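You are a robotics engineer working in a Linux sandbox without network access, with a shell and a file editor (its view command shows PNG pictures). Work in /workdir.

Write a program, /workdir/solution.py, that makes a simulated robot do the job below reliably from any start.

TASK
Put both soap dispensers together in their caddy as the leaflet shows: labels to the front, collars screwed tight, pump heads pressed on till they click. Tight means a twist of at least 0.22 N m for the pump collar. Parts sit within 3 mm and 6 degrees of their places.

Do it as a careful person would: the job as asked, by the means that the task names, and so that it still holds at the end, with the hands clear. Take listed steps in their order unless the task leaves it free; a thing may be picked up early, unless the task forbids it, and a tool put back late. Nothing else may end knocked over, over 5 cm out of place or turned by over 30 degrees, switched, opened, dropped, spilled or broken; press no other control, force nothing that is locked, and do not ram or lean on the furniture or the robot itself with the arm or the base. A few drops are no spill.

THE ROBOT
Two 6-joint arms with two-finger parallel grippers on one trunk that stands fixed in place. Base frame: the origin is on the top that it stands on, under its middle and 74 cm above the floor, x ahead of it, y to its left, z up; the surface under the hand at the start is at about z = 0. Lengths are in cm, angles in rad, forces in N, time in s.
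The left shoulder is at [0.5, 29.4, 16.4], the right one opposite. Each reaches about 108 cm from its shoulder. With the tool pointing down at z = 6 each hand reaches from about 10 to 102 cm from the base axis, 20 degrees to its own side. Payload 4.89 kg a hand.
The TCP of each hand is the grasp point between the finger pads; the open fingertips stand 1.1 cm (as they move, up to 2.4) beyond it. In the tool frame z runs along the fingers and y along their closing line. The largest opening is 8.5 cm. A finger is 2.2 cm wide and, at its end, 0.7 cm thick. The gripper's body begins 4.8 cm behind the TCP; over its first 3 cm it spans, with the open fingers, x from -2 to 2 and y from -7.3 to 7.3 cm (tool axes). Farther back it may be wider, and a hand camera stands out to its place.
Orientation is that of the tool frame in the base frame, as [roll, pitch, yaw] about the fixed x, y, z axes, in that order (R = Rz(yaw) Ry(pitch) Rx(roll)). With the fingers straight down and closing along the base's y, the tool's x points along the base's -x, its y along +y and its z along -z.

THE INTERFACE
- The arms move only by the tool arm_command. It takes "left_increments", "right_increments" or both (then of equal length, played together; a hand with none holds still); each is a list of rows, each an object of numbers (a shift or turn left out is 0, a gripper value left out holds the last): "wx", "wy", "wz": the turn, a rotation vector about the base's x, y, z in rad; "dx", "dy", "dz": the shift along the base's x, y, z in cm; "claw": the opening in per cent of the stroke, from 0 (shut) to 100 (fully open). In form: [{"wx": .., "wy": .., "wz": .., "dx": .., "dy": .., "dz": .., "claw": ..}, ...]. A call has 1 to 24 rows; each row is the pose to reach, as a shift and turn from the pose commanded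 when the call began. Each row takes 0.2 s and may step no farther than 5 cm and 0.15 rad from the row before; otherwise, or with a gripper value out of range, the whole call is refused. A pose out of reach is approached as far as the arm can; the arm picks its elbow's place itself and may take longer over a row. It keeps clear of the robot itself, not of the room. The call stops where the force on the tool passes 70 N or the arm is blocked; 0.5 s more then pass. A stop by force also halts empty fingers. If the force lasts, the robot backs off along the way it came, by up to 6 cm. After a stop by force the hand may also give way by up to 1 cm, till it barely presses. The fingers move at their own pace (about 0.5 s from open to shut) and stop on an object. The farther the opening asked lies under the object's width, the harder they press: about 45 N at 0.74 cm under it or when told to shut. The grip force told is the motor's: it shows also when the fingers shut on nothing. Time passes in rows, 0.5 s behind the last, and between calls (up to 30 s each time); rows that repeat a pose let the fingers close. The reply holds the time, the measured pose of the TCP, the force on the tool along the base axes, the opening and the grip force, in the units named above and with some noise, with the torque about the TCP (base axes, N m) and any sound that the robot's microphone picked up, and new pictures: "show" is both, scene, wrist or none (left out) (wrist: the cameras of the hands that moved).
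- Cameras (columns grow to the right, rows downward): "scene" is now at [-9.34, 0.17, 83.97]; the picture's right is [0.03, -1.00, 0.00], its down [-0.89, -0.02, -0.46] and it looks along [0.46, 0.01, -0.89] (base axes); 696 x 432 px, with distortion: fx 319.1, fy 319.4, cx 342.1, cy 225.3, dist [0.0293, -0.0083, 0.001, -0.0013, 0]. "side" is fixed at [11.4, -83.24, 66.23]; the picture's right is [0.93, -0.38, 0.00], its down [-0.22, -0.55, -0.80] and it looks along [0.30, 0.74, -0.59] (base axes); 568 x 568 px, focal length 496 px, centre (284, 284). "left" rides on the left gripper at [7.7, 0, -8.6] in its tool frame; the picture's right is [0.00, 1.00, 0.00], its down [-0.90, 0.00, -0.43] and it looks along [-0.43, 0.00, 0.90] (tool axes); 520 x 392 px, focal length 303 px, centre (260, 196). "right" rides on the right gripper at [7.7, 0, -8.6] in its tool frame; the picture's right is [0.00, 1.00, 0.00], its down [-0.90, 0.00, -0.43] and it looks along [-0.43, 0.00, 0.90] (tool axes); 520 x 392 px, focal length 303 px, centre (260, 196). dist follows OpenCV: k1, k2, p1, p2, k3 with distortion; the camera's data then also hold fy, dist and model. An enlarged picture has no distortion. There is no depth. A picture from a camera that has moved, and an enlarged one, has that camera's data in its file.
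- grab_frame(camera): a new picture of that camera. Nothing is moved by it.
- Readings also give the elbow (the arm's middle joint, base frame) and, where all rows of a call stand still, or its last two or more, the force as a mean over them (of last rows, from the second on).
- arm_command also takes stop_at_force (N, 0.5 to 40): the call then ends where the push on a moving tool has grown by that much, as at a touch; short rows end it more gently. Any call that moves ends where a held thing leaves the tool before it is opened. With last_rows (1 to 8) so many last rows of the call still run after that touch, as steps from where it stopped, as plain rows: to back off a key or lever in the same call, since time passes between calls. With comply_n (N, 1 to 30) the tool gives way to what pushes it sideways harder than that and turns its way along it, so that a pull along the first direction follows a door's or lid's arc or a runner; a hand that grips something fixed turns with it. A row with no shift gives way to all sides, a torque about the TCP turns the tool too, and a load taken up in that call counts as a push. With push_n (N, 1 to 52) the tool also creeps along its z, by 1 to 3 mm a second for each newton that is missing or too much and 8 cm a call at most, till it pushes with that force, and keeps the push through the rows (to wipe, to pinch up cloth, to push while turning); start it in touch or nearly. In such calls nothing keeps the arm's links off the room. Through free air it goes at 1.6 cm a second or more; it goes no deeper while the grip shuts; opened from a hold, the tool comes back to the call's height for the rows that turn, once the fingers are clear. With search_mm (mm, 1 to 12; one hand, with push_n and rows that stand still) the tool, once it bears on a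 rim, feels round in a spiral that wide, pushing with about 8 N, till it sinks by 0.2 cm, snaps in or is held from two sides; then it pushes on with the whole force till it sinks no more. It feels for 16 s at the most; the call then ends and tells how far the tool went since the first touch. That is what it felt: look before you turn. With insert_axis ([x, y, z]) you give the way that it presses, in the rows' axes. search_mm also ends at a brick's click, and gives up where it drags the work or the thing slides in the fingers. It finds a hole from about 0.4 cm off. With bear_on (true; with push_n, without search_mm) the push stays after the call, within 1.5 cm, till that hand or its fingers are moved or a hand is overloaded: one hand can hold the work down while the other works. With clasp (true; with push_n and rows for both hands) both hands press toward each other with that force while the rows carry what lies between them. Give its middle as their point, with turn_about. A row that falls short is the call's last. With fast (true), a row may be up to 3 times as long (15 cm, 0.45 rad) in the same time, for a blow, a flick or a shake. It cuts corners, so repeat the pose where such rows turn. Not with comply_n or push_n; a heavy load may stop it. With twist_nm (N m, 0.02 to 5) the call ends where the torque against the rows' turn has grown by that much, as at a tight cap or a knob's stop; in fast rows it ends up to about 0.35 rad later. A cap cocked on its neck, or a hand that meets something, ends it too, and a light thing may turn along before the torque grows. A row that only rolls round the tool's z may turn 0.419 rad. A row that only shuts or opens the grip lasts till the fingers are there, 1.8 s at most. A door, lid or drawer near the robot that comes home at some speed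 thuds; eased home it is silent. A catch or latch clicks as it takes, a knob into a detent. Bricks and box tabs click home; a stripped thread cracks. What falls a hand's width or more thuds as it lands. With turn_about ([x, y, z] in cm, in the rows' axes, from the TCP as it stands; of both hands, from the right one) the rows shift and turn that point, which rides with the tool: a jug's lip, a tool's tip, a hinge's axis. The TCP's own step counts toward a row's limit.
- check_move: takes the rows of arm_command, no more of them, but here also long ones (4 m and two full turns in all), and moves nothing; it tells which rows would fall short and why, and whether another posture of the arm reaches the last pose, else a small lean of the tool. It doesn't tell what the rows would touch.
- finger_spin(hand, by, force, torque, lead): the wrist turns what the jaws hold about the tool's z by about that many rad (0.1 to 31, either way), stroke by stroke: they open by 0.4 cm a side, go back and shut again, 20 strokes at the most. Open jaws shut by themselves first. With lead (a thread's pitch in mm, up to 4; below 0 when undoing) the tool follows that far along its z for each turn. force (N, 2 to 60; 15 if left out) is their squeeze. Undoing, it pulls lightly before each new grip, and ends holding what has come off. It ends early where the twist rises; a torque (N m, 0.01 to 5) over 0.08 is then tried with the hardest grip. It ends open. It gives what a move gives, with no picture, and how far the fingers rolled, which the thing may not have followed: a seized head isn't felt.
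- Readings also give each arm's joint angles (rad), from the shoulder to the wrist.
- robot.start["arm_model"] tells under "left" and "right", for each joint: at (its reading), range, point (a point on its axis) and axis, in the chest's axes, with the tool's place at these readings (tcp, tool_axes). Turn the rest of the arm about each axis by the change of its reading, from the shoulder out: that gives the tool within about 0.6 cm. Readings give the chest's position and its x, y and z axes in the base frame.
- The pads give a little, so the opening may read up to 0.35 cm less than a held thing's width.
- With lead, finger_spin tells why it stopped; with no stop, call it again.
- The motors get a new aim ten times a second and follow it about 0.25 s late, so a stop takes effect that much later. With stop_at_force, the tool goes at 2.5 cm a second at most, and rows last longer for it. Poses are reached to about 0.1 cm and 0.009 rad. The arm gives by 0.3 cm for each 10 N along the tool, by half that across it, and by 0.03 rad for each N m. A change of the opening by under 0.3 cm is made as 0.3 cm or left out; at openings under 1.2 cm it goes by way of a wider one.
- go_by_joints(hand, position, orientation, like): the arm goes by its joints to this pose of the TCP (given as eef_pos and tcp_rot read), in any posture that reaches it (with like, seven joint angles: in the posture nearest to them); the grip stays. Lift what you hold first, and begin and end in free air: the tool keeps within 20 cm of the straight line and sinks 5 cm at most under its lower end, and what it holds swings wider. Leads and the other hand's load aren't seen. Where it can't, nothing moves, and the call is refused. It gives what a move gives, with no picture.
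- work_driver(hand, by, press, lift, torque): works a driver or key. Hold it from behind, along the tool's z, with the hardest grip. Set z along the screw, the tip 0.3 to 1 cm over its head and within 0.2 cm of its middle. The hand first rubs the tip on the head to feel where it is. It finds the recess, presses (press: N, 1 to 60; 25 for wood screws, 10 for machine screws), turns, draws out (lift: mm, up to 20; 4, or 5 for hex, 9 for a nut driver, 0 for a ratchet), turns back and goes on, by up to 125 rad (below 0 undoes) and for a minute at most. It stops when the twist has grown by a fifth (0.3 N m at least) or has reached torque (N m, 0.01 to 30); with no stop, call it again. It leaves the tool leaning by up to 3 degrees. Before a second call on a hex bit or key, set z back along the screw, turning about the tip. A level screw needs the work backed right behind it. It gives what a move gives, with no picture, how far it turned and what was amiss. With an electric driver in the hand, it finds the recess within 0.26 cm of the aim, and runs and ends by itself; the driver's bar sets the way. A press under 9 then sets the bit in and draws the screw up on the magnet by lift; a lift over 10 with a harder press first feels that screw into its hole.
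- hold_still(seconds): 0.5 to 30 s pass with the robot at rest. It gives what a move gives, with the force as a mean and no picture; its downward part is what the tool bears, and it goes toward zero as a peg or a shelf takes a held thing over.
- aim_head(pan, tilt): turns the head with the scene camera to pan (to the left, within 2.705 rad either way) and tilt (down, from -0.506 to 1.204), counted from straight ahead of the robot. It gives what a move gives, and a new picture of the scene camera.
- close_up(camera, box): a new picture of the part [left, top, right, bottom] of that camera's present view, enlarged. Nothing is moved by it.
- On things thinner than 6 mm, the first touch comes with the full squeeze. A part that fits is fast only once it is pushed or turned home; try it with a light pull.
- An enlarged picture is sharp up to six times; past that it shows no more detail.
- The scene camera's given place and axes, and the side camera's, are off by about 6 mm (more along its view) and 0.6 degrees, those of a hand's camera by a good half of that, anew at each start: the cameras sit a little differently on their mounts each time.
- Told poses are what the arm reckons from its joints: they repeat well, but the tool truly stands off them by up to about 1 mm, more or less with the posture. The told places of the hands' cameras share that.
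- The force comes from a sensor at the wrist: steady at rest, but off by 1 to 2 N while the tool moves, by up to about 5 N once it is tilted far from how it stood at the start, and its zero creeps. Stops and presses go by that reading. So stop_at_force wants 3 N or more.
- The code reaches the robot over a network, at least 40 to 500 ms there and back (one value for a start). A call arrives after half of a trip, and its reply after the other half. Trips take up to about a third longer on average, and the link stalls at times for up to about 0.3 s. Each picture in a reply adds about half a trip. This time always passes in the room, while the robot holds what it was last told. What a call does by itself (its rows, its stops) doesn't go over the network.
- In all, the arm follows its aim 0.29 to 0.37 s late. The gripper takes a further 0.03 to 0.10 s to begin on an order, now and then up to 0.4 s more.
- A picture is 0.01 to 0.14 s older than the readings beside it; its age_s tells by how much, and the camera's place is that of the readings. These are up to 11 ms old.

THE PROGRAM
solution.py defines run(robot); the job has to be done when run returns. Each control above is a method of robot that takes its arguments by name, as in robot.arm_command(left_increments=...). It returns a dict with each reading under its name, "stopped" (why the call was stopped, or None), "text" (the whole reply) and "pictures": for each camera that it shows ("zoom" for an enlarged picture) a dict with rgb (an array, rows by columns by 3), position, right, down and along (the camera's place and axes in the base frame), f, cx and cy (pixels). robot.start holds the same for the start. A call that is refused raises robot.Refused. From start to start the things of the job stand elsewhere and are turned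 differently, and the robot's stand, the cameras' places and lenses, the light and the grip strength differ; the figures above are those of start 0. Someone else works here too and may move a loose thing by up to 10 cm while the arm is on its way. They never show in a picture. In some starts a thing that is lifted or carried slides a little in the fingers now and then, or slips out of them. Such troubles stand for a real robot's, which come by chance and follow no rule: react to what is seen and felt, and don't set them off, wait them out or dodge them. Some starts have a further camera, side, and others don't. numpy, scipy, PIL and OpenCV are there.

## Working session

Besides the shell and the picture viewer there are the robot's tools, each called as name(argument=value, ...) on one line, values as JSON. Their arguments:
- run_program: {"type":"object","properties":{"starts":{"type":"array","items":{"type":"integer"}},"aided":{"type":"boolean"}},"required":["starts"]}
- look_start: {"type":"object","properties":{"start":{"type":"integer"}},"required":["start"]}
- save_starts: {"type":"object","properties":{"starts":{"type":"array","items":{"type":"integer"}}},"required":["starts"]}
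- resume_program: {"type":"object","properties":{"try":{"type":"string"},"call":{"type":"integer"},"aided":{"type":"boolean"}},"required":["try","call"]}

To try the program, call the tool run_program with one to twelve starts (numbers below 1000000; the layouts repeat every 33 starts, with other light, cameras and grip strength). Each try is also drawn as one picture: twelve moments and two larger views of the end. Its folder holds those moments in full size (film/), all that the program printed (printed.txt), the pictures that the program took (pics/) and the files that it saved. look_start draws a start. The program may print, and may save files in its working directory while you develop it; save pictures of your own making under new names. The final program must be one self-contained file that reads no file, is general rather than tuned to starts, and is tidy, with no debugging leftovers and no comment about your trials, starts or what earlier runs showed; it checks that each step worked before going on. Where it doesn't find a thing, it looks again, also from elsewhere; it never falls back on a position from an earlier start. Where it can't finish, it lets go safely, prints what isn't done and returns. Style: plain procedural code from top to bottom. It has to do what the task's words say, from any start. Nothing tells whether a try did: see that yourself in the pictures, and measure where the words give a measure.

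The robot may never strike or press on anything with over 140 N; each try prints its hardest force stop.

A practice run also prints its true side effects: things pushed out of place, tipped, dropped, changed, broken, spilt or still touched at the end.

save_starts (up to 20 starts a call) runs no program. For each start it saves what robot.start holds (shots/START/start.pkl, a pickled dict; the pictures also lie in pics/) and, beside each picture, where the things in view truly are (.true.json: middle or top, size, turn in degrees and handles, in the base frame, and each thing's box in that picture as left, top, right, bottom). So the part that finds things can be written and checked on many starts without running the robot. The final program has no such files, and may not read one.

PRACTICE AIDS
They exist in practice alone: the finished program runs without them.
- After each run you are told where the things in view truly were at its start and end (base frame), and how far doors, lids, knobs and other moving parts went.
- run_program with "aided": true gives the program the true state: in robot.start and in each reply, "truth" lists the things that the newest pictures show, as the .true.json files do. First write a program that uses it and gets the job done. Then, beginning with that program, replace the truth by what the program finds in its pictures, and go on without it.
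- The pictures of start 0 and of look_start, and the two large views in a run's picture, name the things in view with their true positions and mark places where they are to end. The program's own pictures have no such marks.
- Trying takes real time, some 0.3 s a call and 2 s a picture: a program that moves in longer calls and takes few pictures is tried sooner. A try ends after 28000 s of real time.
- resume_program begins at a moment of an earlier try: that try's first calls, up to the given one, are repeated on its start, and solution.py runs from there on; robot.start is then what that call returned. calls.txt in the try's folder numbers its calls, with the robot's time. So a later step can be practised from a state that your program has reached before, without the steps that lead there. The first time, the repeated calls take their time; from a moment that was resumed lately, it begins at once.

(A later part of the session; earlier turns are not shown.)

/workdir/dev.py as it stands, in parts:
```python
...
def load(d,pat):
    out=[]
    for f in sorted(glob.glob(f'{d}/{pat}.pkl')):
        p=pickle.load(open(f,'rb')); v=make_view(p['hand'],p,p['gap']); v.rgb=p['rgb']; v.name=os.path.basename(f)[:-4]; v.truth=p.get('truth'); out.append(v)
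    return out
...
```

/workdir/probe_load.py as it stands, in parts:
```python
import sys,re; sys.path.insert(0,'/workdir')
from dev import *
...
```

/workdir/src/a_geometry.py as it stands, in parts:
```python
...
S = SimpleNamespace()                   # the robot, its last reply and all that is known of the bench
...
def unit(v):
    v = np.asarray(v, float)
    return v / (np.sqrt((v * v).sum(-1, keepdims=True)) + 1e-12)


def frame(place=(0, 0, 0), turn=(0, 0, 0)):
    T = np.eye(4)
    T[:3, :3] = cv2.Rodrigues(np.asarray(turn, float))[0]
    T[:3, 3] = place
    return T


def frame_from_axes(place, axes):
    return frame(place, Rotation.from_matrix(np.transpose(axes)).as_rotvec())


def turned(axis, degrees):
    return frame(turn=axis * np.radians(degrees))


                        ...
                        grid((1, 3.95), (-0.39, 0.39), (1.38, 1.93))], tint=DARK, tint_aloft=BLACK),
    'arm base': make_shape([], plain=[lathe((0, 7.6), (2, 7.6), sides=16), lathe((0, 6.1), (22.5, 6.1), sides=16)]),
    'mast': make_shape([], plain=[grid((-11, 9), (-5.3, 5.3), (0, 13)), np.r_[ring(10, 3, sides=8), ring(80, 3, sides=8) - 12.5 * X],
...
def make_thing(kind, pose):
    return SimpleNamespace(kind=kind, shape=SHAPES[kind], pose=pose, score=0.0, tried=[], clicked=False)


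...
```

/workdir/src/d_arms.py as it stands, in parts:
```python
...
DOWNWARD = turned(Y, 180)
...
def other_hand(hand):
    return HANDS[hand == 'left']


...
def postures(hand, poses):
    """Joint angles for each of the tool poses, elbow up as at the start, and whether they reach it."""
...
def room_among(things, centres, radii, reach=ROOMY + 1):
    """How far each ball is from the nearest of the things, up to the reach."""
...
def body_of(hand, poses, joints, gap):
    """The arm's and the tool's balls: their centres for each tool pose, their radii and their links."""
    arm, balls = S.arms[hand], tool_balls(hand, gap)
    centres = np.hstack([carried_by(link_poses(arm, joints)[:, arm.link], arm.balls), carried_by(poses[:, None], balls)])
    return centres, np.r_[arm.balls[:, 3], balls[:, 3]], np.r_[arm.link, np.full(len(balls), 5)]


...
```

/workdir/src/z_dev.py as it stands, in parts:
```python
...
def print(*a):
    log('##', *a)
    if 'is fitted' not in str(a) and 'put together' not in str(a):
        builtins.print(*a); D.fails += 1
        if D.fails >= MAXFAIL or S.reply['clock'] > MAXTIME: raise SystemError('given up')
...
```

```bash
cd /workdir && cat > /tmp/q.py <<'EOF'
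import sys; sys.path.insert(0,'/workdir')
from probe_load import *
R=pickle.load(open('/tmp/R.p','rb')); S.held=None; S.arms=R[0]['arms']
def rep(h,T,gap):
    oh=other_hand(h); q,ok=postures(h,T[None]); c,r,l=body_of(h,T[None],q,gap); c=c[0]; cand={}
    d=np.linalg.norm(c[:,None]-c[None],axis=2)-r[:,None]-r[None]
    for a in range(2,6):
        for b in range(a-1):
            m=d[l==a][:,l==b]; cand[f'{a}s{b}']=m.min()
    for nm,t in [('ownbase',make_thing('arm base',frame((*S.arms[h].points[0,:2],0)))),('othbase',make_thing('arm base',frame((*S.arms[oh].points[0,:2],0)))),('mast',make_thing('mast',np.eye(4)))]:
        d=room_among([t],c,r,30.)
        for a in range(1+(nm=='ownbase'),6): cand[f'{a}{nm}']=d[l==a].min()
    print(h,T[:3,3],q[0].round(2),{k:round(float(v),1) for k,v in sorted(cand.items(),key=lambda kv:kv[1])[:6]})
for z,yaw in((3.91,29),(4.06,-120),(3.99,-88)): rep('right',frame((28.1,-32.98,z))@turned(Z,yaw)@DOWNWARD,5)
rep('right',frame((22.4,43.3,4.53))@turned(Z,-74)@DOWNWARD,7.4)
y=unit([-0.61,-0.78,-0.14]); z=unit([-0.23,0.34,-0.91]); rep('left',frame_from_axes((19.6,39.53,8.67),[np.cross(y,z),y,z]),7.4)
import matplotlib
EOF
OPENBLAS_NUM_THREADS=1 python /tmp/q.py 2>&1| tail -30
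```

```text
right [ 28.1  -32.98   3.91] [-0.21 -0.48  2.78  2.3   1.57 -0.71] {'3ownbase': 1.1, '5s3': 1.6, '2ownbase': 1.7, '4s2': 3.4, '4s1': 3.6, '3s1': 3.8}
right [ 28.1  -32.98   4.06] [-0.21 -0.48  2.77  2.29  1.57  1.89] {'3ownbase': 1.2, '5s3': 1.6, '2ownbase': 1.9, '4s2': 3.4, '4s1': 3.7, '3s1': 3.9}
right [ 28.1  -32.98   3.99] [-0.21 -0.48  2.77  2.29  1.57  1.33] {'3ownbase': 1.1, '5s3': 1.6, '2ownbase': 1.8, '4s2': 3.4, '4s1': 3.6, '3s1': 3.8}
right [22.4  43.3   4.53] [1.23 1.08 0.7  1.77 1.57 2.52] {'1mast': 0.9, '5s3': 1.6, '5othbase': 3.0, '4s2': 3.4, '4othbase': 4.0, '3othbase': 4.4}
left [19.6  39.53  8.67] [-0.14 -0.73  2.71  1.78  1.95  2.4 ] {'5s3': 1.6, '5s0': 2.2, '4s2': 3.0, '5s1': 3.4, '4s0': 4.4, '5ownbase': 4.6}
Traceback (most recent call last):
  File "/tmp/q.py", line 17, in <module>
    import matplotlib
ModuleNotFoundError: No module named 'matplotlib'
```

```bash
cd /workdir && ls && cat mk.sh && wc -l src/*.py
```

```text
__pycache__
base.py
cv1.py
dev.py
e1.py
e2.py
e3.py
e4.py
e5.py
e6.py
e7.py
e8.py
e9.py
ed.py
gv.py
kall.sh
kin.py
mk.sh
o1.txt
o2.txt
pics
probe_load.py
probe_tail.py
runs
sh.py
sheet.py
shots
solution.py
src
src_old
start0
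t_bot.py
t_cal.py
t_dim.py
t_dimb.py
t_fin.py
t_fix.py
t_res.py
t_ring.py
t_small.py
t_sp.py
tab.py
tab2.py
v
#!/bin/bash
# mk.sh [final | resume-pickle]
cd /workdir
if [ "$1" = final ]; then cat src/[a-y]_*.py > solution.py
else cat src/[a-z]_*.py > solution.py; [ -n "$1" ] && sed -i "s#^RESUME = None#RESUME = '/workdir/$1'#" solution.py; fi
python -m py_compile solution.py && wc -l solution.py
  274 src/a_geometry.py
  219 src/b_vision.py
  176 src/c_find.py
  219 src/d_arms.py
  118 src/e_moves.py
  118 src/f_survey.py
  228 src/g_handle.py
  246 src/h_steps.py
  128 src/z_dev.py
 1726 total
```

```bash
cd /workdir && cat src/a_geometry.py src/d_arms.py
```

```text
import collections
import functools
import itertools
from types import SimpleNamespace

import cv2
import numpy as np
from scipy.spatial import ConvexHull
from scipy.spatial.transform import Rotation

HANDS = ('left', 'right')
X, Y, Z = np.eye(3)
S = SimpleNamespace()                   # the robot, its last reply and all that is known of the bench


# ---------------------------------------------------------------- frames

def unit(v):
    v = np.asarray(v, float)
    return v / (np.sqrt((v * v).sum(-1, keepdims=True)) + 1e-12)


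def frame(place=(0, 0, 0), turn=(0, 0, 0)):
    T = np.eye(4)
    T[:3, :3] = cv2.Rodrigues(np.asarray(turn, float))[0]
    T[:3, 3] = place
    return T


def frame_from_axes(place, axes):
    return frame(place, Rotation.from_matrix(np.transpose(axes)).as_rotvec())


def turned(axis, degrees):
    return frame(turn=axis * np.radians(degrees))


def turn_of(T):
    return Rotation.from_matrix(T[:3, :3]).as_rotvec()


def inverse(T):
    back = T.copy()
    back[:3, :3] = T[:3, :3].T
    back[:3, 3] = -T[:3, 3] @ T[:3, :3]
    return back


def apply(T, points):
    return np.asarray(points, float) @ T[:3, :3].T + T[:3, 3]


def nudged(T, shift, turn, pivot):
    """T turned about the pivot and then shifted, all in the outer frame."""
    return frame(pivot + shift, turn) @ frame(-pivot) @ T


def angle_between(a, b):
    return np.degrees(np.arccos(np.clip(unit(a) @ unit(b), -1, 1)))


def gap_between(A, B):
    return np.linalg.norm(A[:3, 3] - B[:3, 3])


def is_near(A, B, shift, turn):
    return gap_between(A, B) < shift and np.linalg.norm(turn_of(A @ inverse(B))) < turn


def yaw_of(T):
    return np.degrees(np.arctan2(T[1, 0], T[0, 0]))


def aligning(a, b):
    """The shortest turn that takes the direction a to b."""
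    return unit(np.cross(a, b)) * np.radians(angle_between(a, b))


def spread(reach, step):
    return np.linspace(-reach, reach, 2 * int(round(reach / step)) + 1)


def grid(*axes):
    return np.stack(np.meshgrid(*axes, indexing='ij'), -1).reshape(-1, len(axes)).astype(float)


# ---------------------------------------------------------------- shapes
# A shape is a set of convex solids. Its z is its upright axis, its x its front, its origin under its foot.

GREY, DARK, WHITE = (0, -1.8, -1.8), (-0.5, -1.0, -1.0), (0.4, -1.5, -1.5)
AMBER, GREEN, PALE, BLACK, NEUTRAL = (0, 4, 0), (0, -1.6, 0), (2, 0, 0), (-2, 0, 0), (0, 0, 0)


def ring(z, radius, half_x=0, half_y=0, sides=40):
    """A circle, or with half_x and half_y a rectangle of those half sizes with corners of that radius."""
    a = (np.arange(sides) + 0.5) * 2 * np.pi / sides
    core = np.maximum([half_x - radius, half_y - radius], 0)
    round_part = np.c_[np.cos(a), np.sin(a)]
    return np.c_[np.sign(round_part) * core + radius * round_part, np.full(sides, z)]


def lathe(*profile, sides=40):
    return np.vstack([ring(*step, sides=sides) for step in profile])


def oblong(z, half_x, half_y, x=0, y=0):
    return np.array([(x + i * half_x, y + j * half_y, z) for i, j in ((1, 1), (-1, 1), (-1, -1), (1, -1))])


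def bore_lines(height, radius, chamfer):
    """The rims of a chamfered hole along z, as seen from above and from below."""
    inner = [ring(z, radius) for z in (chamfer, height - chamfer)]
    return ([(path, Z) for path in (ring(height, radius + chamfer), *inner)]
            + [(path, -Z) for path in (ring(0, radius + chamfer), *inner)])


def planes_of(points):
    return np.unique(ConvexHull(points).equations.round(5), axis=0)


def edges_of(points, bend):
    """Rows of start, end, the normals of both faces and whether the edge shows from any side."""
    hull = ConvexHull(points)
    normals = hull.equations[:, :3]
    rows = []
    for i, k in itertools.product(range(len(normals)), range(3)):
        j = hull.neighbors[i, k]
        if i < j and normals[i] @ normals[j] < 0.99999:
            a, b = hull.points[np.delete(hull.simplices[i], k)]
            rows.append(np.r_[a, b, normals[i], normals[j], angle_between(normals[i], normals[j]) > bend])
    return rows


def make_shape(solids, lines=(), plain=(), bore=0, bend=25, tint=NEUTRAL, tint_aloft=NEUTRAL, spacing=0.15, faint_below=-1):
    """lines: (closed path, normal of its face). plain: solids whose edges aren't looked for. bore: radius of a hole along z.
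    tint: weights of log brightness, log red/green and log green/blue that tell the thing from wood.
    tint_aloft: the same for a thing in the hand or on a bottle. faint_below: edges under this height hardly show against wood."""
    rows = [row for points in solids for row in edges_of(points, bend)]
    rows += [np.r_[a, b, normal, normal, 1] for path, normal in lines for a, b in zip(path, np.roll(path, 1, 0))]
    samples = []
    for row in rows:
        span = row[3:6] - row[:3]
        count = max(1, int(round(np.linalg.norm(span) / spacing)))
        samples += [np.r_[row[:3] + span * (i + 0.5) / count, unit(span), row[6:], np.linalg.norm(span) / count]
                    for i in range(count)]
    samples = np.reshape(samples, (-1, 14))
    side_a, side_b = (np.c_[normals, -(normals * samples[:, :3]).sum(1)] for normals in (samples[:, 6:9], samples[:, 9:12]))
    solids = [np.asarray(points, float) for points in (*solids, *plain)]
    corners = np.vstack(solids)
    middle = (corners.min(0) + corners.max(0)) / 2
    return SimpleNamespace(solids=solids, planes=[planes_of(points) for points in solids], corners=corners, middle=middle,
                           radius=np.linalg.norm(corners - middle, axis=1).max(), height=corners[:, 2].max(), bore=bore,
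                           point=samples[:, :3], tangent=samples[:, 3:6], side_a=side_a, side_b=side_b,
                           sharp=samples[:, 12] > 0, length=samples[:, 13], clear=samples[:, 2] > faint_below,
                           tint=np.array(tint, 'f4'), tint_aloft=np.array(tint_aloft, 'f4'))


POCKETS = {'amber bottle': -4.6, 'green bottle': 4.6}
CADDY_FLOOR, CADDY_TOP, BOARD_TOP = 0.8, 3.6, 1.0
RACK_PLACES = [(-7.5, -4.5, 1.4), (-7.5, 4.5, 1.4)]
BOTTLE = [np.vstack([lathe((0, 0.8, 2.68, 2.68), (9.18, 0.8, 2.68, 2.68), (9.39, 0.7, 2.51, 2.51), sides=16), ring(9.6, 1.4, sides=16)]),
          lathe((9.4, 1.4), (11.3, 1.4))]
STEM = [lathe((10.14, 0.385), (13.29, 0.385), (13.4, 0.285), sides=24)]
MOUTH = [(ring(11.3, 1.4), Z), (ring(11.3, 1.1), Z)]
SHAPES = {
    'caddy': make_shape([], [(oblong(CADDY_TOP, 4.4, 9), Z)] + [(oblong(CADDY_TOP, 2.78, 2.78, y=y), Z) for y in POCKETS.values()],
                        [grid((-4.4, 4.4), (-9, 9), (0, CADDY_TOP))], spacing=0.4),
    'bottle board': make_shape([grid((-10, 10), (-10, 10), (0, BOARD_TOP))], tint=PALE, spacing=1),
    'pump board': make_shape([grid((-11, 11), (-11, 11), (0, BOARD_TOP)), grid((-8.95, -6.05), (-7.1, 7.1), (10.6, 11.4))],
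                             plain=[grid((-8.5, -6.5), (-1.5, 1.5), (BOARD_TOP, 10.6))], tint=PALE, spacing=1),
    'leaflet': make_shape([[(x - back, y, z) for x, z in ((9.65, 0), (-3.8, 26.5)) for y in (-21, 21) for back in (0, 0.4)]],
                          plain=[[(x, y, z) for x, z in ((9.2, 0), (-9.65, 0), (-4.2, 26.2)) for y in (-21, 21)]], tint=GREY, spacing=1.5),
    'basket': make_shape([lathe((0, 3.5, 15, 10.5), (6.5, 4, 16, 11.5), sides=16)], tint=(0.8, 0, 1.2), spacing=1.5),
    'amber bottle': make_shape(BOTTLE, MOUTH, bend=180, tint=AMBER, tint_aloft=AMBER, spacing=0.4),
    'green bottle': make_shape(BOTTLE, MOUTH, bend=180, tint=GREEN, tint_aloft=GREEN, spacing=0.4),
    'label': make_shape([grid((2.69, 2.7), (-1.75, 1.75), (4.25, 7.75))], tint=PALE, tint_aloft=PALE),
    'seal': make_shape([lathe((0.63, 1.39), (0.8, 1.39)), lathe((0, 1.05), (0.63, 1.05))],
                       bore_lines(0.8, 0.775, 0.07), bore=0.775, tint=GREY, tint_aloft=PALE),
    'insert': make_shape([*STEM, lathe((10, 1.29), (10.14, 1.29)), lathe((6.5, 0.225), (7.3, 0.675), (10, 0.675), sides=24),
                          lathe((0, 0.225), (6.5, 0.225), sides=16)], tint=WHITE, faint_below=6.5),
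    'stem': make_shape(STEM, spacing=0.1),
    'collar': make_shape([lathe((0, 1.75), (2, 1.74))], [(ring(2, 0.425), Z), (ring(0, 1.45), -Z)], tint=AMBER),
    'sleeve': make_shape([lathe((0, 0.717), (0.04, 0.757), (1.16, 0.757), (1.2, 0.717))],
                         bore_lines(1.2, 0.42, 0.09), bore=0.42, tint=GREY, spacing=0.1),
    'head': make_shape([lathe((1.2, 1.3), (2, 1.3), (2.2, 1.1)), lathe((0, 0.75), (1.2, 0.75)),
                        grid((1, 3.95), (-0.39, 0.39), (1.38, 1.93))], tint=DARK, tint_aloft=BLACK),
    'arm base': make_shape([], plain=[lathe((0, 7.6), (2, 7.6), sides=16), lathe((0, 6.1), (22.5, 6.1), sides=16)]),
    'mast': make_shape([], plain=[grid((-11, 9), (-5.3, 5.3), (0, 13)), np.r_[ring(10, 3, sides=8), ring(80, 3, sides=8) - 12.5 * X],
                                  grid((-22, -1), (-11, 11), (72, 95))]),
    'walls': make_shape([], plain=[grid((-99, 99), (90, 130), (0, 150)), grid((38, 80), (-99, 130), (0, 150)),
                                   [(x, y, z) for x, z in ((17, 74), (17, 150), (40, 150), (40, 62)) for y in (-99, 130)]]),
    'unknown': make_shape([], plain=[grid((14, 70), (-15, 70), (0, 15)), grid((50, 70), (-40, 45), (0, 27))]),
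}


def fingertip(gap):
    """How far the fingertips stand beyond the TCP at that opening."""
    return np.sqrt(5.71 ** 2 - (gap / 2 - 0.49) ** 2) - 3.25


@functools.lru_cache(None)
def gripper_shape(gap):
    """The fingers and the palm in the tool frame, as far as the hand camera can see them."""
    tip, y = fingertip(gap), gap / 2
    finger = [grid((-1.1, 1.1), (y, y + 0.7), (tip - 3.75, tip)), grid((-0.8, 0.8), (y + 0.7, y + 1.35), (tip - 3.75, tip - 0.5)),
              np.array([(x, *p) for x in (-1.8, 1.8) for p in ((y + 0.2, tip - 3.6), (y + 3.1, tip - 4.2), (7, -8), (1, -8))])]
    return make_shape([], plain=finger + [points * (1, -1, 1) for points in finger] + [grid((-2, 2), (-3, 3), (-10, -4.8))])


def make_thing(kind, pose):
    return SimpleNamespace(kind=kind, shape=SHAPES[kind], pose=pose, score=0.0, tried=[], clicked=False)


def middle_of(thing):
    return apply(thing.pose, thing.shape.middle)


def lowest_of(thing):
    return apply(thing.pose, thing.shape.corners)[:, 2].min()


def is_aloft(shape, pose):
    return apply(pose, shape.corners)[:, 2].min() > 2.0


def tilt_of(pose):
    return angle_between(pose[:3, 2], Z)


def planes_in(things):
    """The planes of all the things' solids in the outer frame, solid by solid."""
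    return [planes @ back for thing in things for back in [inverse(thing.pose)] for planes in thing.shape.planes]


def screened(points, eye, solids, grown=-0.03):
    """For each point and each solid, grown by so much: whether the solid hides the point from the eye."""
    if not solids:
        return np.zeros((len(points), 0), bool)
    planes, firsts = np.vstack(solids), np.cumsum([0] + [len(planes) for planes in solids[:-1]])
    start = planes[:, :3] @ points.T + (planes[:, 3:] - grown)
    slope = planes[:, :3] @ (eye - points).T + 1e-9
    crossing = -start / slope
    enters = np.maximum.reduceat(np.where(slope < 0, crossing, 0), firsts)
    leaves = np.minimum.reduceat(np.where(slope > 0, crossing, 1), firsts)
    return (np.maximum(enters, 0) < np.minimum(leaves, 1)).T


def self_screened(points, eye, shape):
    hidden = screened(points, eye, shape.planes).any(1)
    if shape.bore:
        mouth = shape.height - 0.1 if eye[2] > 0 else 0.1
        leaving = points + (eye - points) * ((mouth - points[:, 2:]) / (eye[2] - points[:, 2:])).clip(0, 1)
        hidden &= np.maximum(np.hypot(*points.T[:2]), np.hypot(*leaving.T[:2])) > shape.bore + 0.02
    return hidden


def outline(shape, pose, eye, screens, count, faint=False):
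    """Up to that many points on the edges that the eye sees past the screens, in the shape's frame.
    With them their directions, outward normals (0 off the silhouette), the length per point and the share that is seen."""
    local_eye = apply(inverse(pose), eye)
    a, b = (side[:, :3] @ local_eye + side[:, 3] > 0 for side in (shape.side_a, shape.side_b))
    seen = np.flatnonzero(np.where(shape.sharp, a | b, a != b) & (shape.clear | faint))
    run = np.cumsum(shape.length[seen])
    if not len(seen):
        return SimpleNamespace(point=np.zeros((0, 3)))
    seen = seen[np.searchsorted(run, (np.arange(count) + 0.5) / count * run[-1])]
    points, ray = shape.point[seen], unit(local_eye - shape.point[seen])
    outward = unit(np.cross(shape.tangent[seen], ray))
    outward *= np.sign((outward * (shape.side_a[seen] + shape.side_b[seen])[:, :3]).sum(1))[:, None]
    hidden, inner = self_screened(np.r_[points, points + 0.15 * outward - ray * 2 * shape.radius], local_eye, shape).reshape(2, -1)
    outward[(a == b)[seen] | inner] = 0
    free = ~hidden & ~screened(apply(pose, points), eye, screens).any(1)
    return SimpleNamespace(point=points[free], tangent=shape.tangent[seen][free], outward=outward[free], length=run[-1] / count,
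                           share=free.sum() / max(1, (~hidden).sum()))


# ---------------------------------------------------------------- the arms and the room they need
# The robot is taken as balls: rows of x, y, z and radius.

TURNING = [0, 1, 3, 4, 5, 6]
DOWNWARD = turned(Y, 180)
SNUG, ROOMY = 0.08, 2.0


def tool_pose(hand):
    return frame(S.reply[hand + '_eef_pos'], Rotation.from_euler('xyz', S.reply[hand + '_tcp_rot']).as_rotvec())


def joints_of(hand):
    return np.array(S.reply[hand + '_joint angles'])[TURNING]


def gap_of(hand):
    return S.reply[hand + '_finger_gap']


def other_hand(hand):
    return HANDS[hand == 'left']


def beads(start, end, radius):
    count = int(np.linalg.norm(np.subtract(end, start)) / radius) + 2
    return np.c_[np.linspace(start, end, count), np.full(count, radius)]


def make_arm(hand):
    start, model = S.robot.start, S.robot.start['arm_model'][hand]
    chest = frame_from_axes(start['chest position'], start['chest axes'])
    tool = chest @ frame_from_axes(model['tcp'], model['tool_axes'])
    points, axes = apply(chest, np.array(model['point'])[TURNING]), unit(np.array(model['axis'])[TURNING] @ chest[:3, :3].T)
    twists = np.zeros((6, 4, 4))
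    twists[:, :3, :3], twists[:, :3, 3] = np.cross(np.eye(3), axes[:, None]), np.cross(points, axes)
    base, shoulder, elbow, wrist, knee, heel = points
    side = unit(shoulder - base)
    parts = [beads(base + 4 * side, shoulder + 2 * side, 6.3),
             np.r_[beads(shoulder, elbow + 13 * side, 5.5), beads(elbow + 2 * side, elbow + 14 * side, 5.8)],
             np.r_[beads(elbow, wrist, 4.3), beads(elbow, elbow + 6 * unit(wrist - elbow), 6.0)],
             beads(wrist - 2.5 * side, knee, 4.8), beads(knee, heel, 5.0)]
    limits = np.array(model['range'])[TURNING] + (0.1, -0.1)
    limits[2], limits[4] = limits[2] + (0.17, 0.06), (0.4, np.pi - 0.4)
    return SimpleNamespace(at=np.array(model['at'])[TURNING], limits=limits, points=points, axes=axes, twists=twists, tool=tool,
                           balls=np.vstack(parts), link=np.repeat(range(5), [len(part) for part in parts]), barred=[], in_the_way=False)


def link_poses(arm, joints):
    """For each posture, how each link has moved from the model's posture."""
    turn = (np.atleast_2d(joints) - arm.at).T[..., None, None]
    twists = arm.twists[:, None]
    steps = np.eye(4) + np.sin(turn) * twists + (1 - np.cos(turn)) * (twists @ twists)
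    return np.stack(list(itertools.accumulate(steps, np.matmul)), 1)


def carried_by(poses, points):
    return (poses[..., :3, :3] @ points[..., :3, None])[..., 0] + poses[..., :3, 3]


def postures(hand, poses):
    """Joint angles for each of the tool poses, elbow up as at the start, and whether they reach it."""
    arm = S.arms[hand]
    joints = np.tile(arm.at, (len(poses), 1))
    for _ in range(30):
        links = link_poses(arm, joints)
        tools = links[:, 5] @ arm.tool
        turn = Rotation.from_matrix(poses[:, :3, :3] @ tools[:, :3, :3].swapaxes(1, 2)).as_rotvec()
        error = np.c_[poses[:, :3, 3] - tools[:, :3, 3], 20 * turn]
        if np.abs(error).max() < 0.005:
            break
        axes = (links[..., :3, :3] @ arm.axes[..., None])[..., 0]
        J = np.dstack([np.cross(axes, tools[:, None, :3, 3] - carried_by(links, arm.points)), 20 * axes])
        step = np.linalg.solve(J @ J.swapaxes(1, 2) + 0.5 * np.eye(6), J @ error[..., None])[..., 0]
        joints += step / np.maximum(1, 2.5 * np.abs(step).max(1, keepdims=True))
        joints[:, :5] = joints[:, :5].clip(*arm.limits[:5].T)
    joints[:, 5] = (joints[:, 5] + np.pi) % (2 * np.pi) - np.pi
    return joints, (np.abs(error).max(1) < 0.05) & (np.abs(joints[:, 5]) < arm.limits[5, 1])


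@functools.lru_cache(None)
def gripper_balls(gap):
    tip, y = fingertip(gap), gap / 2
    finger = [beads((x, y + 0.35, tip - 0.35), (x, y + 0.35, tip - 3.4), 0.35)[::2] for x in (-0.75, -0.25, 0.25, 0.75)]
    finger += [beads((x, y + 0.95, tip - 0.95), (x, y + 0.95, tip - 3.4), 0.4)[::2] for x in (-0.4, 0.4)]
    finger += [beads((x, y + 1.3, tip - 4.8), (x, y + 2.2, tip - 4.8), 1.15) for x in (-0.8, 0.8)]
    finger += [beads((x, y + 2.4, tip - 5.8), (x, 5.1 + 0.11 * gap, -7.7 - 0.1 * gap), 1.35) for x in (-0.7, 0.7)]
    finger = np.vstack(finger)
    palm = [beads((x, -2.2, -5.5), (x, 2.2, -5.5), 0.8)[::2] for x in (-1.3, 0, 1.3)] + [beads((0, -2.2, -8), (0, 2.2, -8), 2.5)]
    body = [beads((0, 0, -12.5), (0, 0, -21), 4.1), np.c_[grid((-4.2, 5.2), [0], (-9.8, -11.4)), np.full(4, 1.9)],
            np.c_[grid((7.7, 9.1), (-0.5, 0.5), (-9.5, -11)), np.full(8, 1.7)]]
    return np.vstack([finger, finger * (1, -1, 1, 1), *palm, *body])


def is_holding(hand):
    return bool(S.held) and S.held.hand == hand


def tool_balls(hand, gap):
    """The gripper and what it holds, in the tool frame. Fingers that hold a part open by 1.2 cm at the most."""
    if not is_holding(hand):
        return gripper_balls(round(gap, 1))
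    points = apply(S.held.grip, S.held.shape.point[::len(S.held.shape.point) // 70 + 1])
    return np.r_[gripper_balls(round(min(gap, S.held.gap + 1.2), 1)), np.c_[points, np.zeros(len(points))]]


def room_among(things, centres, radii, reach=ROOMY + 1):
    """How far each ball is from the nearest of the things, up to the reach."""
    shape = centres.shape[:-1]
    centres, radii = centres.reshape(-1, 3), np.broadcast_to(radii, shape).ravel()
    room = np.full(len(centres), reach)
    for thing in things:
        corners = apply(thing.pose, thing.shape.corners)
        outside = np.maximum(corners.min(0) - centres, centres - corners.max(0)).clip(0)
        distance = np.sqrt(np.einsum('ij,ij->i', outside, outside))
        near = np.flatnonzero(distance - radii < reach)
        if len(near):
            depth = depth_in(thing, centres[near])
            room[near] = np.minimum(room[near], np.where(distance[near] > 0, np.maximum(depth, distance[near]), depth) - radii[near])
    return room.reshape(shape)


def room_between(centres, radii, other_centres, other_radii):
    squares = ((centres ** 2).sum(-1)[..., None] + (other_centres ** 2).sum(-1)[..., None, :]
               - 2 * centres @ other_centres.swapaxes(-1, -2))
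    return (np.sqrt(squares.clip(0)) - other_radii).min(-1) - radii


def tool_room(poses, gap, things, floor=0):
    """For each tool pose, how far the gripper is from the things and the floor."""
    balls = gripper_balls(round(gap, 1))
    centres = carried_by(poses[:, None], balls)
    return np.minimum(room_among(things, centres, balls[:, 3]), centres[..., 2] - balls[:, 3] - floor).min(1)


def body_of(hand, poses, joints, gap):
    """The arm's and the tool's balls: their centres for each tool pose, their radii and their links."""
    arm, balls = S.arms[hand], tool_balls(hand, gap)
    centres = np.hstack([carried_by(link_poses(arm, joints)[:, arm.link], arm.balls), carried_by(poses[:, None], balls)])
    return centres, np.r_[arm.balls[:, 3], balls[:, 3]], np.r_[arm.link, np.full(len(balls), 5)]


def room_at(hand, poses, joints, gap, things, other_pose=None):
    """For each tool pose and each ball of that arm: its distance from the things, the bench top and the rest of the robot."""
    centres, radii, link = body_of(hand, poses, joints, gap)
    room = np.minimum(room_among([thing for thing in things if thing.kind != 'arm base'], centres, radii), centres[..., 2] - radii)
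    room[:, link > 1] = np.minimum(room[:, link > 1], room_among(of_kind('arm base'), centres[:, link > 1], radii[link > 1]))
    for far, near in ((link > 2, link < 2), (link == 5, link == 2)):
        room[:, far] = np.minimum(room[:, far], room_between(centres[:, far], radii[far], centres[:, near], radii[near]))
    if other_pose is not None:
        other = other_hand(hand)
        other_centres, other_radii, _ = body_of(other, other_pose[None], postures(other, other_pose[None])[0], gap_of(other))
        room = np.minimum(room, room_between(centres, radii, other_centres[0], other_radii.clip(5)) - 1.5)
    return room


def effort(hand, poses, gap, things):
    """For each tool pose, how far, cramped and awkward it is for that arm; infinite where it can't be taken."""
    poses = np.reshape(poses, (-1, 4, 4))
    cost = np.full(len(poses), np.inf)
    joints, reached = postures(hand, poses)
    if reached.any():
        poses, joints, arm = poses[reached], joints[reached], S.arms[hand]
        room = room_at(hand, poses, joints, gap, things)
        way = np.abs(joints - joints_of(hand)) @ (0.6, 0.2, 0.2, 0.2, 0.2, 0.15)
        cramped = (ROOMY - room[:, :len(arm.balls)].min(1).clip(None, ROOMY))
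        awkward = (np.abs(joints[:, [0, 4, 5]] - (0, np.pi / 2, 0)) - (0.7, 0.6, 2.2)).clip(0) @ (4, 2, 2)
        barred = [any(np.abs(posture - other).max() < 0.3 for other in arm.barred) for posture in joints]
        cost[reached] = np.where((room.min(1) <= SNUG) | barred, np.inf, way + cramped + awkward)
    return cost


def straight(start, goal, step=4.4, angle=0.135):
    """Poses along the straight way, no farther apart than that."""
    shift, turn = goal[:3, 3] - start[:3, 3], turn_of(goal @ inverse(start))
    count = int(max(np.linalg.norm(shift) / step, np.linalg.norm(turn) / angle)) + 1
    return [nudged(start, shift * k / count, turn * k / count, start[:3, 3]) for k in range(1, count + 1)]


def swing(hand, start, goal):
    """Poses along the way on which the joints turn evenly from one posture to the other."""
    arm = S.arms[hand]
    fine = link_poses(arm, np.linspace(start, goal, 300))[:, 5] @ arm.tool
    shifts = np.linalg.norm(np.diff(fine[:, :3, 3], axis=0), axis=1)
    turns = Rotation.from_matrix(fine[1:, :3, :3] @ fine[:-1, :3, :3].swapaxes(1, 2)).magnitude()
    run = np.cumsum(np.maximum(shifts / 4.1, turns / 0.125))
    count = int(run[-1]) + 1
    return list(fine[1:][np.searchsorted(run, np.arange(1, count + 1) / count * run[-1] - 1e-9)])


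def raised(pose, balls, level, way=Z):
    """The pose, moved that way if need be till the balls are above the level."""
    return frame(way / max(way[2], 0.5) * max(0, level - (apply(pose, balls[:, :3])[:, 2] - balls[:, 3]).min())) @ pose


def route(hand, goal, gap, other_pose):
    """Tool poses that lead to the goal clear of everything, with the other hand at that pose: up, across and down. None if none do."""
    start, balls, things = tool_pose(hand), tool_balls(hand, gap), all_but(S.held)
    middle = frame((38, 22 if hand == 'left' else -22, 38)) @ DOWNWARD
    levels = ([0] if gap_between(start, goal) < 5 else []) + [19, 27, 35, 10]
    courses = [(level, []) for level in levels] + [(level, [middle]) for level in (19, 30, 0)]
    ways = [(Z, Z)] + ([(-start[:3, 2], -goal[:3, 2])] if max(start[2, 2], goal[2, 2]) > -0.99 else [])
    for (level, via), (leaving, coming) in itertools.product(courses, ways):
        stations = np.array([raised(start, balls, level, leaving), *via, raised(goal, balls, level, coming)])
        joints = postures(hand, stations)[0]
        poses = [start] + (straight(start, stations[0]) if gap_between(start, stations[0]) > 0.1 else [])
        for here, there in zip(joints, joints[1:]):
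            poses += swing(hand, here, there)
        poses = np.array(poses + straight(poses[-1], goal))
        joints, reached = postures(hand, poses)
        room = room_at(hand, poses, joints, gap, things, other_pose)
        wanted = np.minimum(ROOMY, np.minimum(room[0], room[-1])) - 0.3
        if room[-1].min() <= 0:
            break
        if reached[3:].all() and (room > wanted).all() and np.abs(np.diff(joints, axis=0)).max() < 0.8:
            return list(poses[1:])
    return None
```

```bash
cd /workdir && cat src/e_moves.py
```

```text
# ---------------------------------------------------------------- moving and looking

WIDEST = 8.5
GIVE = 0.03                             # of the arm along the tool, in cm for each newton


class Setback(Exception):
    """A step didn't work."""


def note(reply):
    """Takes in the robot's reply, and notices when the held part is gone."""
    S.reply = reply
    part = S.held
    if part:
        part.clicked |= 'heard: snap' in reply['text']
        part.pose = tool_pose(part.hand) @ part.grip
        if gap_of(part.hand) < part.gap - 0.25:
            S.held, S.things, S.outdated = None, all_but(part), True
            raise Setback(f'the {part.kind} slipped out of the fingers')


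def play(hand, poses, gap=None, **options):
    """Leads the tool through the poses. False if it was stopped."""
    for first in range(0, len(poses), 20):
        now = tool_pose(hand)
        if not is_near(now, poses[first], 4.95, 0.149):
            return False
        rows = [dict(zip(('dx', 'dy', 'dz', 'wx', 'wy', 'wz'), np.r_[(pose - now)[:3, 3], turn_of(pose @ inverse(now))].tolist()))
                for pose in poses[first:first + 20]]
        if gap is not None:
            rows[0]['claw'] = gap / WIDEST * 100
        note(S.robot.arm_command(**{hand + '_increments': rows}, **options))
        if S.reply['stopped']:
            return False
    return True


def set_gap(hand, gap):
    play(hand, [tool_pose(hand)], max(gap, 0))


def glide(hand, goal, step=4.4):
    """Goes straight through free air."""
    if not play(hand, straight(tool_pose(hand), goal, step)) or gap_between(tool_pose(hand), goal) > 0.7:
        raise Setback(f'the {hand} arm was held up')


def rise(hand, height):
    glide(hand, frame(height * Z) @ tool_pose(hand), 2.5)


def feel(hand, start, goal, force, step):
    """Goes from the start, where the tool nearly is, toward the goal, till the push has grown by the force."""
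    return play(hand, [start, *straight(start, goal, step)], stop_at_force=force)


def follow(hand, goal, gap):
    """Takes the tool to the goal and the empty fingers to the gap. False if there is no clear way."""
    poses = route(hand, goal, gap, tool_pose(other_hand(hand)))
    if poses is None:
        return False
    if not play(hand, poses, None if is_holding(hand) else gap) or gap_between(tool_pose(hand), goal) > 1:
        S.arms[hand].barred += list(postures(hand, goal[None])[0]) * bool(S.reply['stopped'])
        S.arms[other_hand(hand)].in_the_way = 'the other arm' in S.reply['text']
        raise Setback(f'the {hand} arm was held up on its way')
    return True


def parkings(hand):
    """Poses that keep the hand out of the way, each with the shoulder turned elsewhere.
    The one that it has comes first, unless it was in the way there."""
    poses = [frame((x, y if hand == 'left' else -y, z)) @ DOWNWARD for x, y, z in ((40, 46, 42), (41, 28, 54), (35, 10, 60), (20, 4, 60))]
    return sorted(poses, key=lambda pose: gap_between(tool_pose(hand), pose) > 1.5, reverse=S.arms[hand].in_the_way)


def park(hand, poses):
    return any(gap_between(tool_pose(hand), pose) < 1.5 or follow(hand, pose, WIDEST) for pose in poses)


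def travel(hand, goal, gap=WIDEST):
    """Takes the tool to the goal, with the other hand parked where it leaves room. False if there is no clear way."""
    for pose in parkings(other_hand(hand)):
        if route(hand, goal, gap, pose) and park(other_hand(hand), [pose]):
            S.busy, S.arms[other_hand(hand)].in_the_way = hand, False
            return follow(hand, goal, gap)
    return False


def reach_one(hands, poses, penalties=0):
    """Takes one of the hands to the handiest of the poses, and gives that hand and the pose's index."""
    costs = np.array([effort(hand, poses, WIDEST, all_but(S.held)) + penalties + 0.5 * (hand != S.busy) for hand in hands])
    for which, index in zip(*np.unravel_index(np.argsort(costs, None)[:12], costs.shape)):
        if np.isfinite(costs[which, index]) and travel(hands[which], poses[index]):
            return hands[which], index
    raise Setback('no clear way was found')


def camera_at(hand, eye, target, down):
    """The tool pose that has the camera at the eye, looking at the target with the picture's down toward that side."""
    along = unit(np.subtract(target, eye))
    right = unit(np.cross(down, along))
    return frame_from_axes(eye, [right, np.cross(along, right), along]) @ inverse(S.mount[hand])


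def look(hand, point=None, size=None):
    """A view from the hand's camera: all of it, or so many cm round the point, enlarged."""
    if point is None:
        return make_view(hand, S.robot.grab_frame(camera=hand)['pictures'][hand], gap_of(hand))
    lens = S.robot.start['pictures'][hand]
    whole = np.array(lens['rgb'].shape[1::-1])
    local = apply(inverse(tool_pose(hand) @ S.mount[hand] @ S.correction[hand]), point)
    half = whole / 2 * np.clip(size * lens['f'] / local[2] / whole[1], 0.2, 1)
    centre = (local[:2] / local[2] * lens['f'] + (lens['cx'], lens['cy'])).clip(half, whole - half)
    box = [int(round(bound)) for bound in (*(centre - half), *(centre + half))]
    return make_view(hand, S.robot.close_up(camera=hand, box=box)['pictures']['zoom'], gap_of(hand))
```

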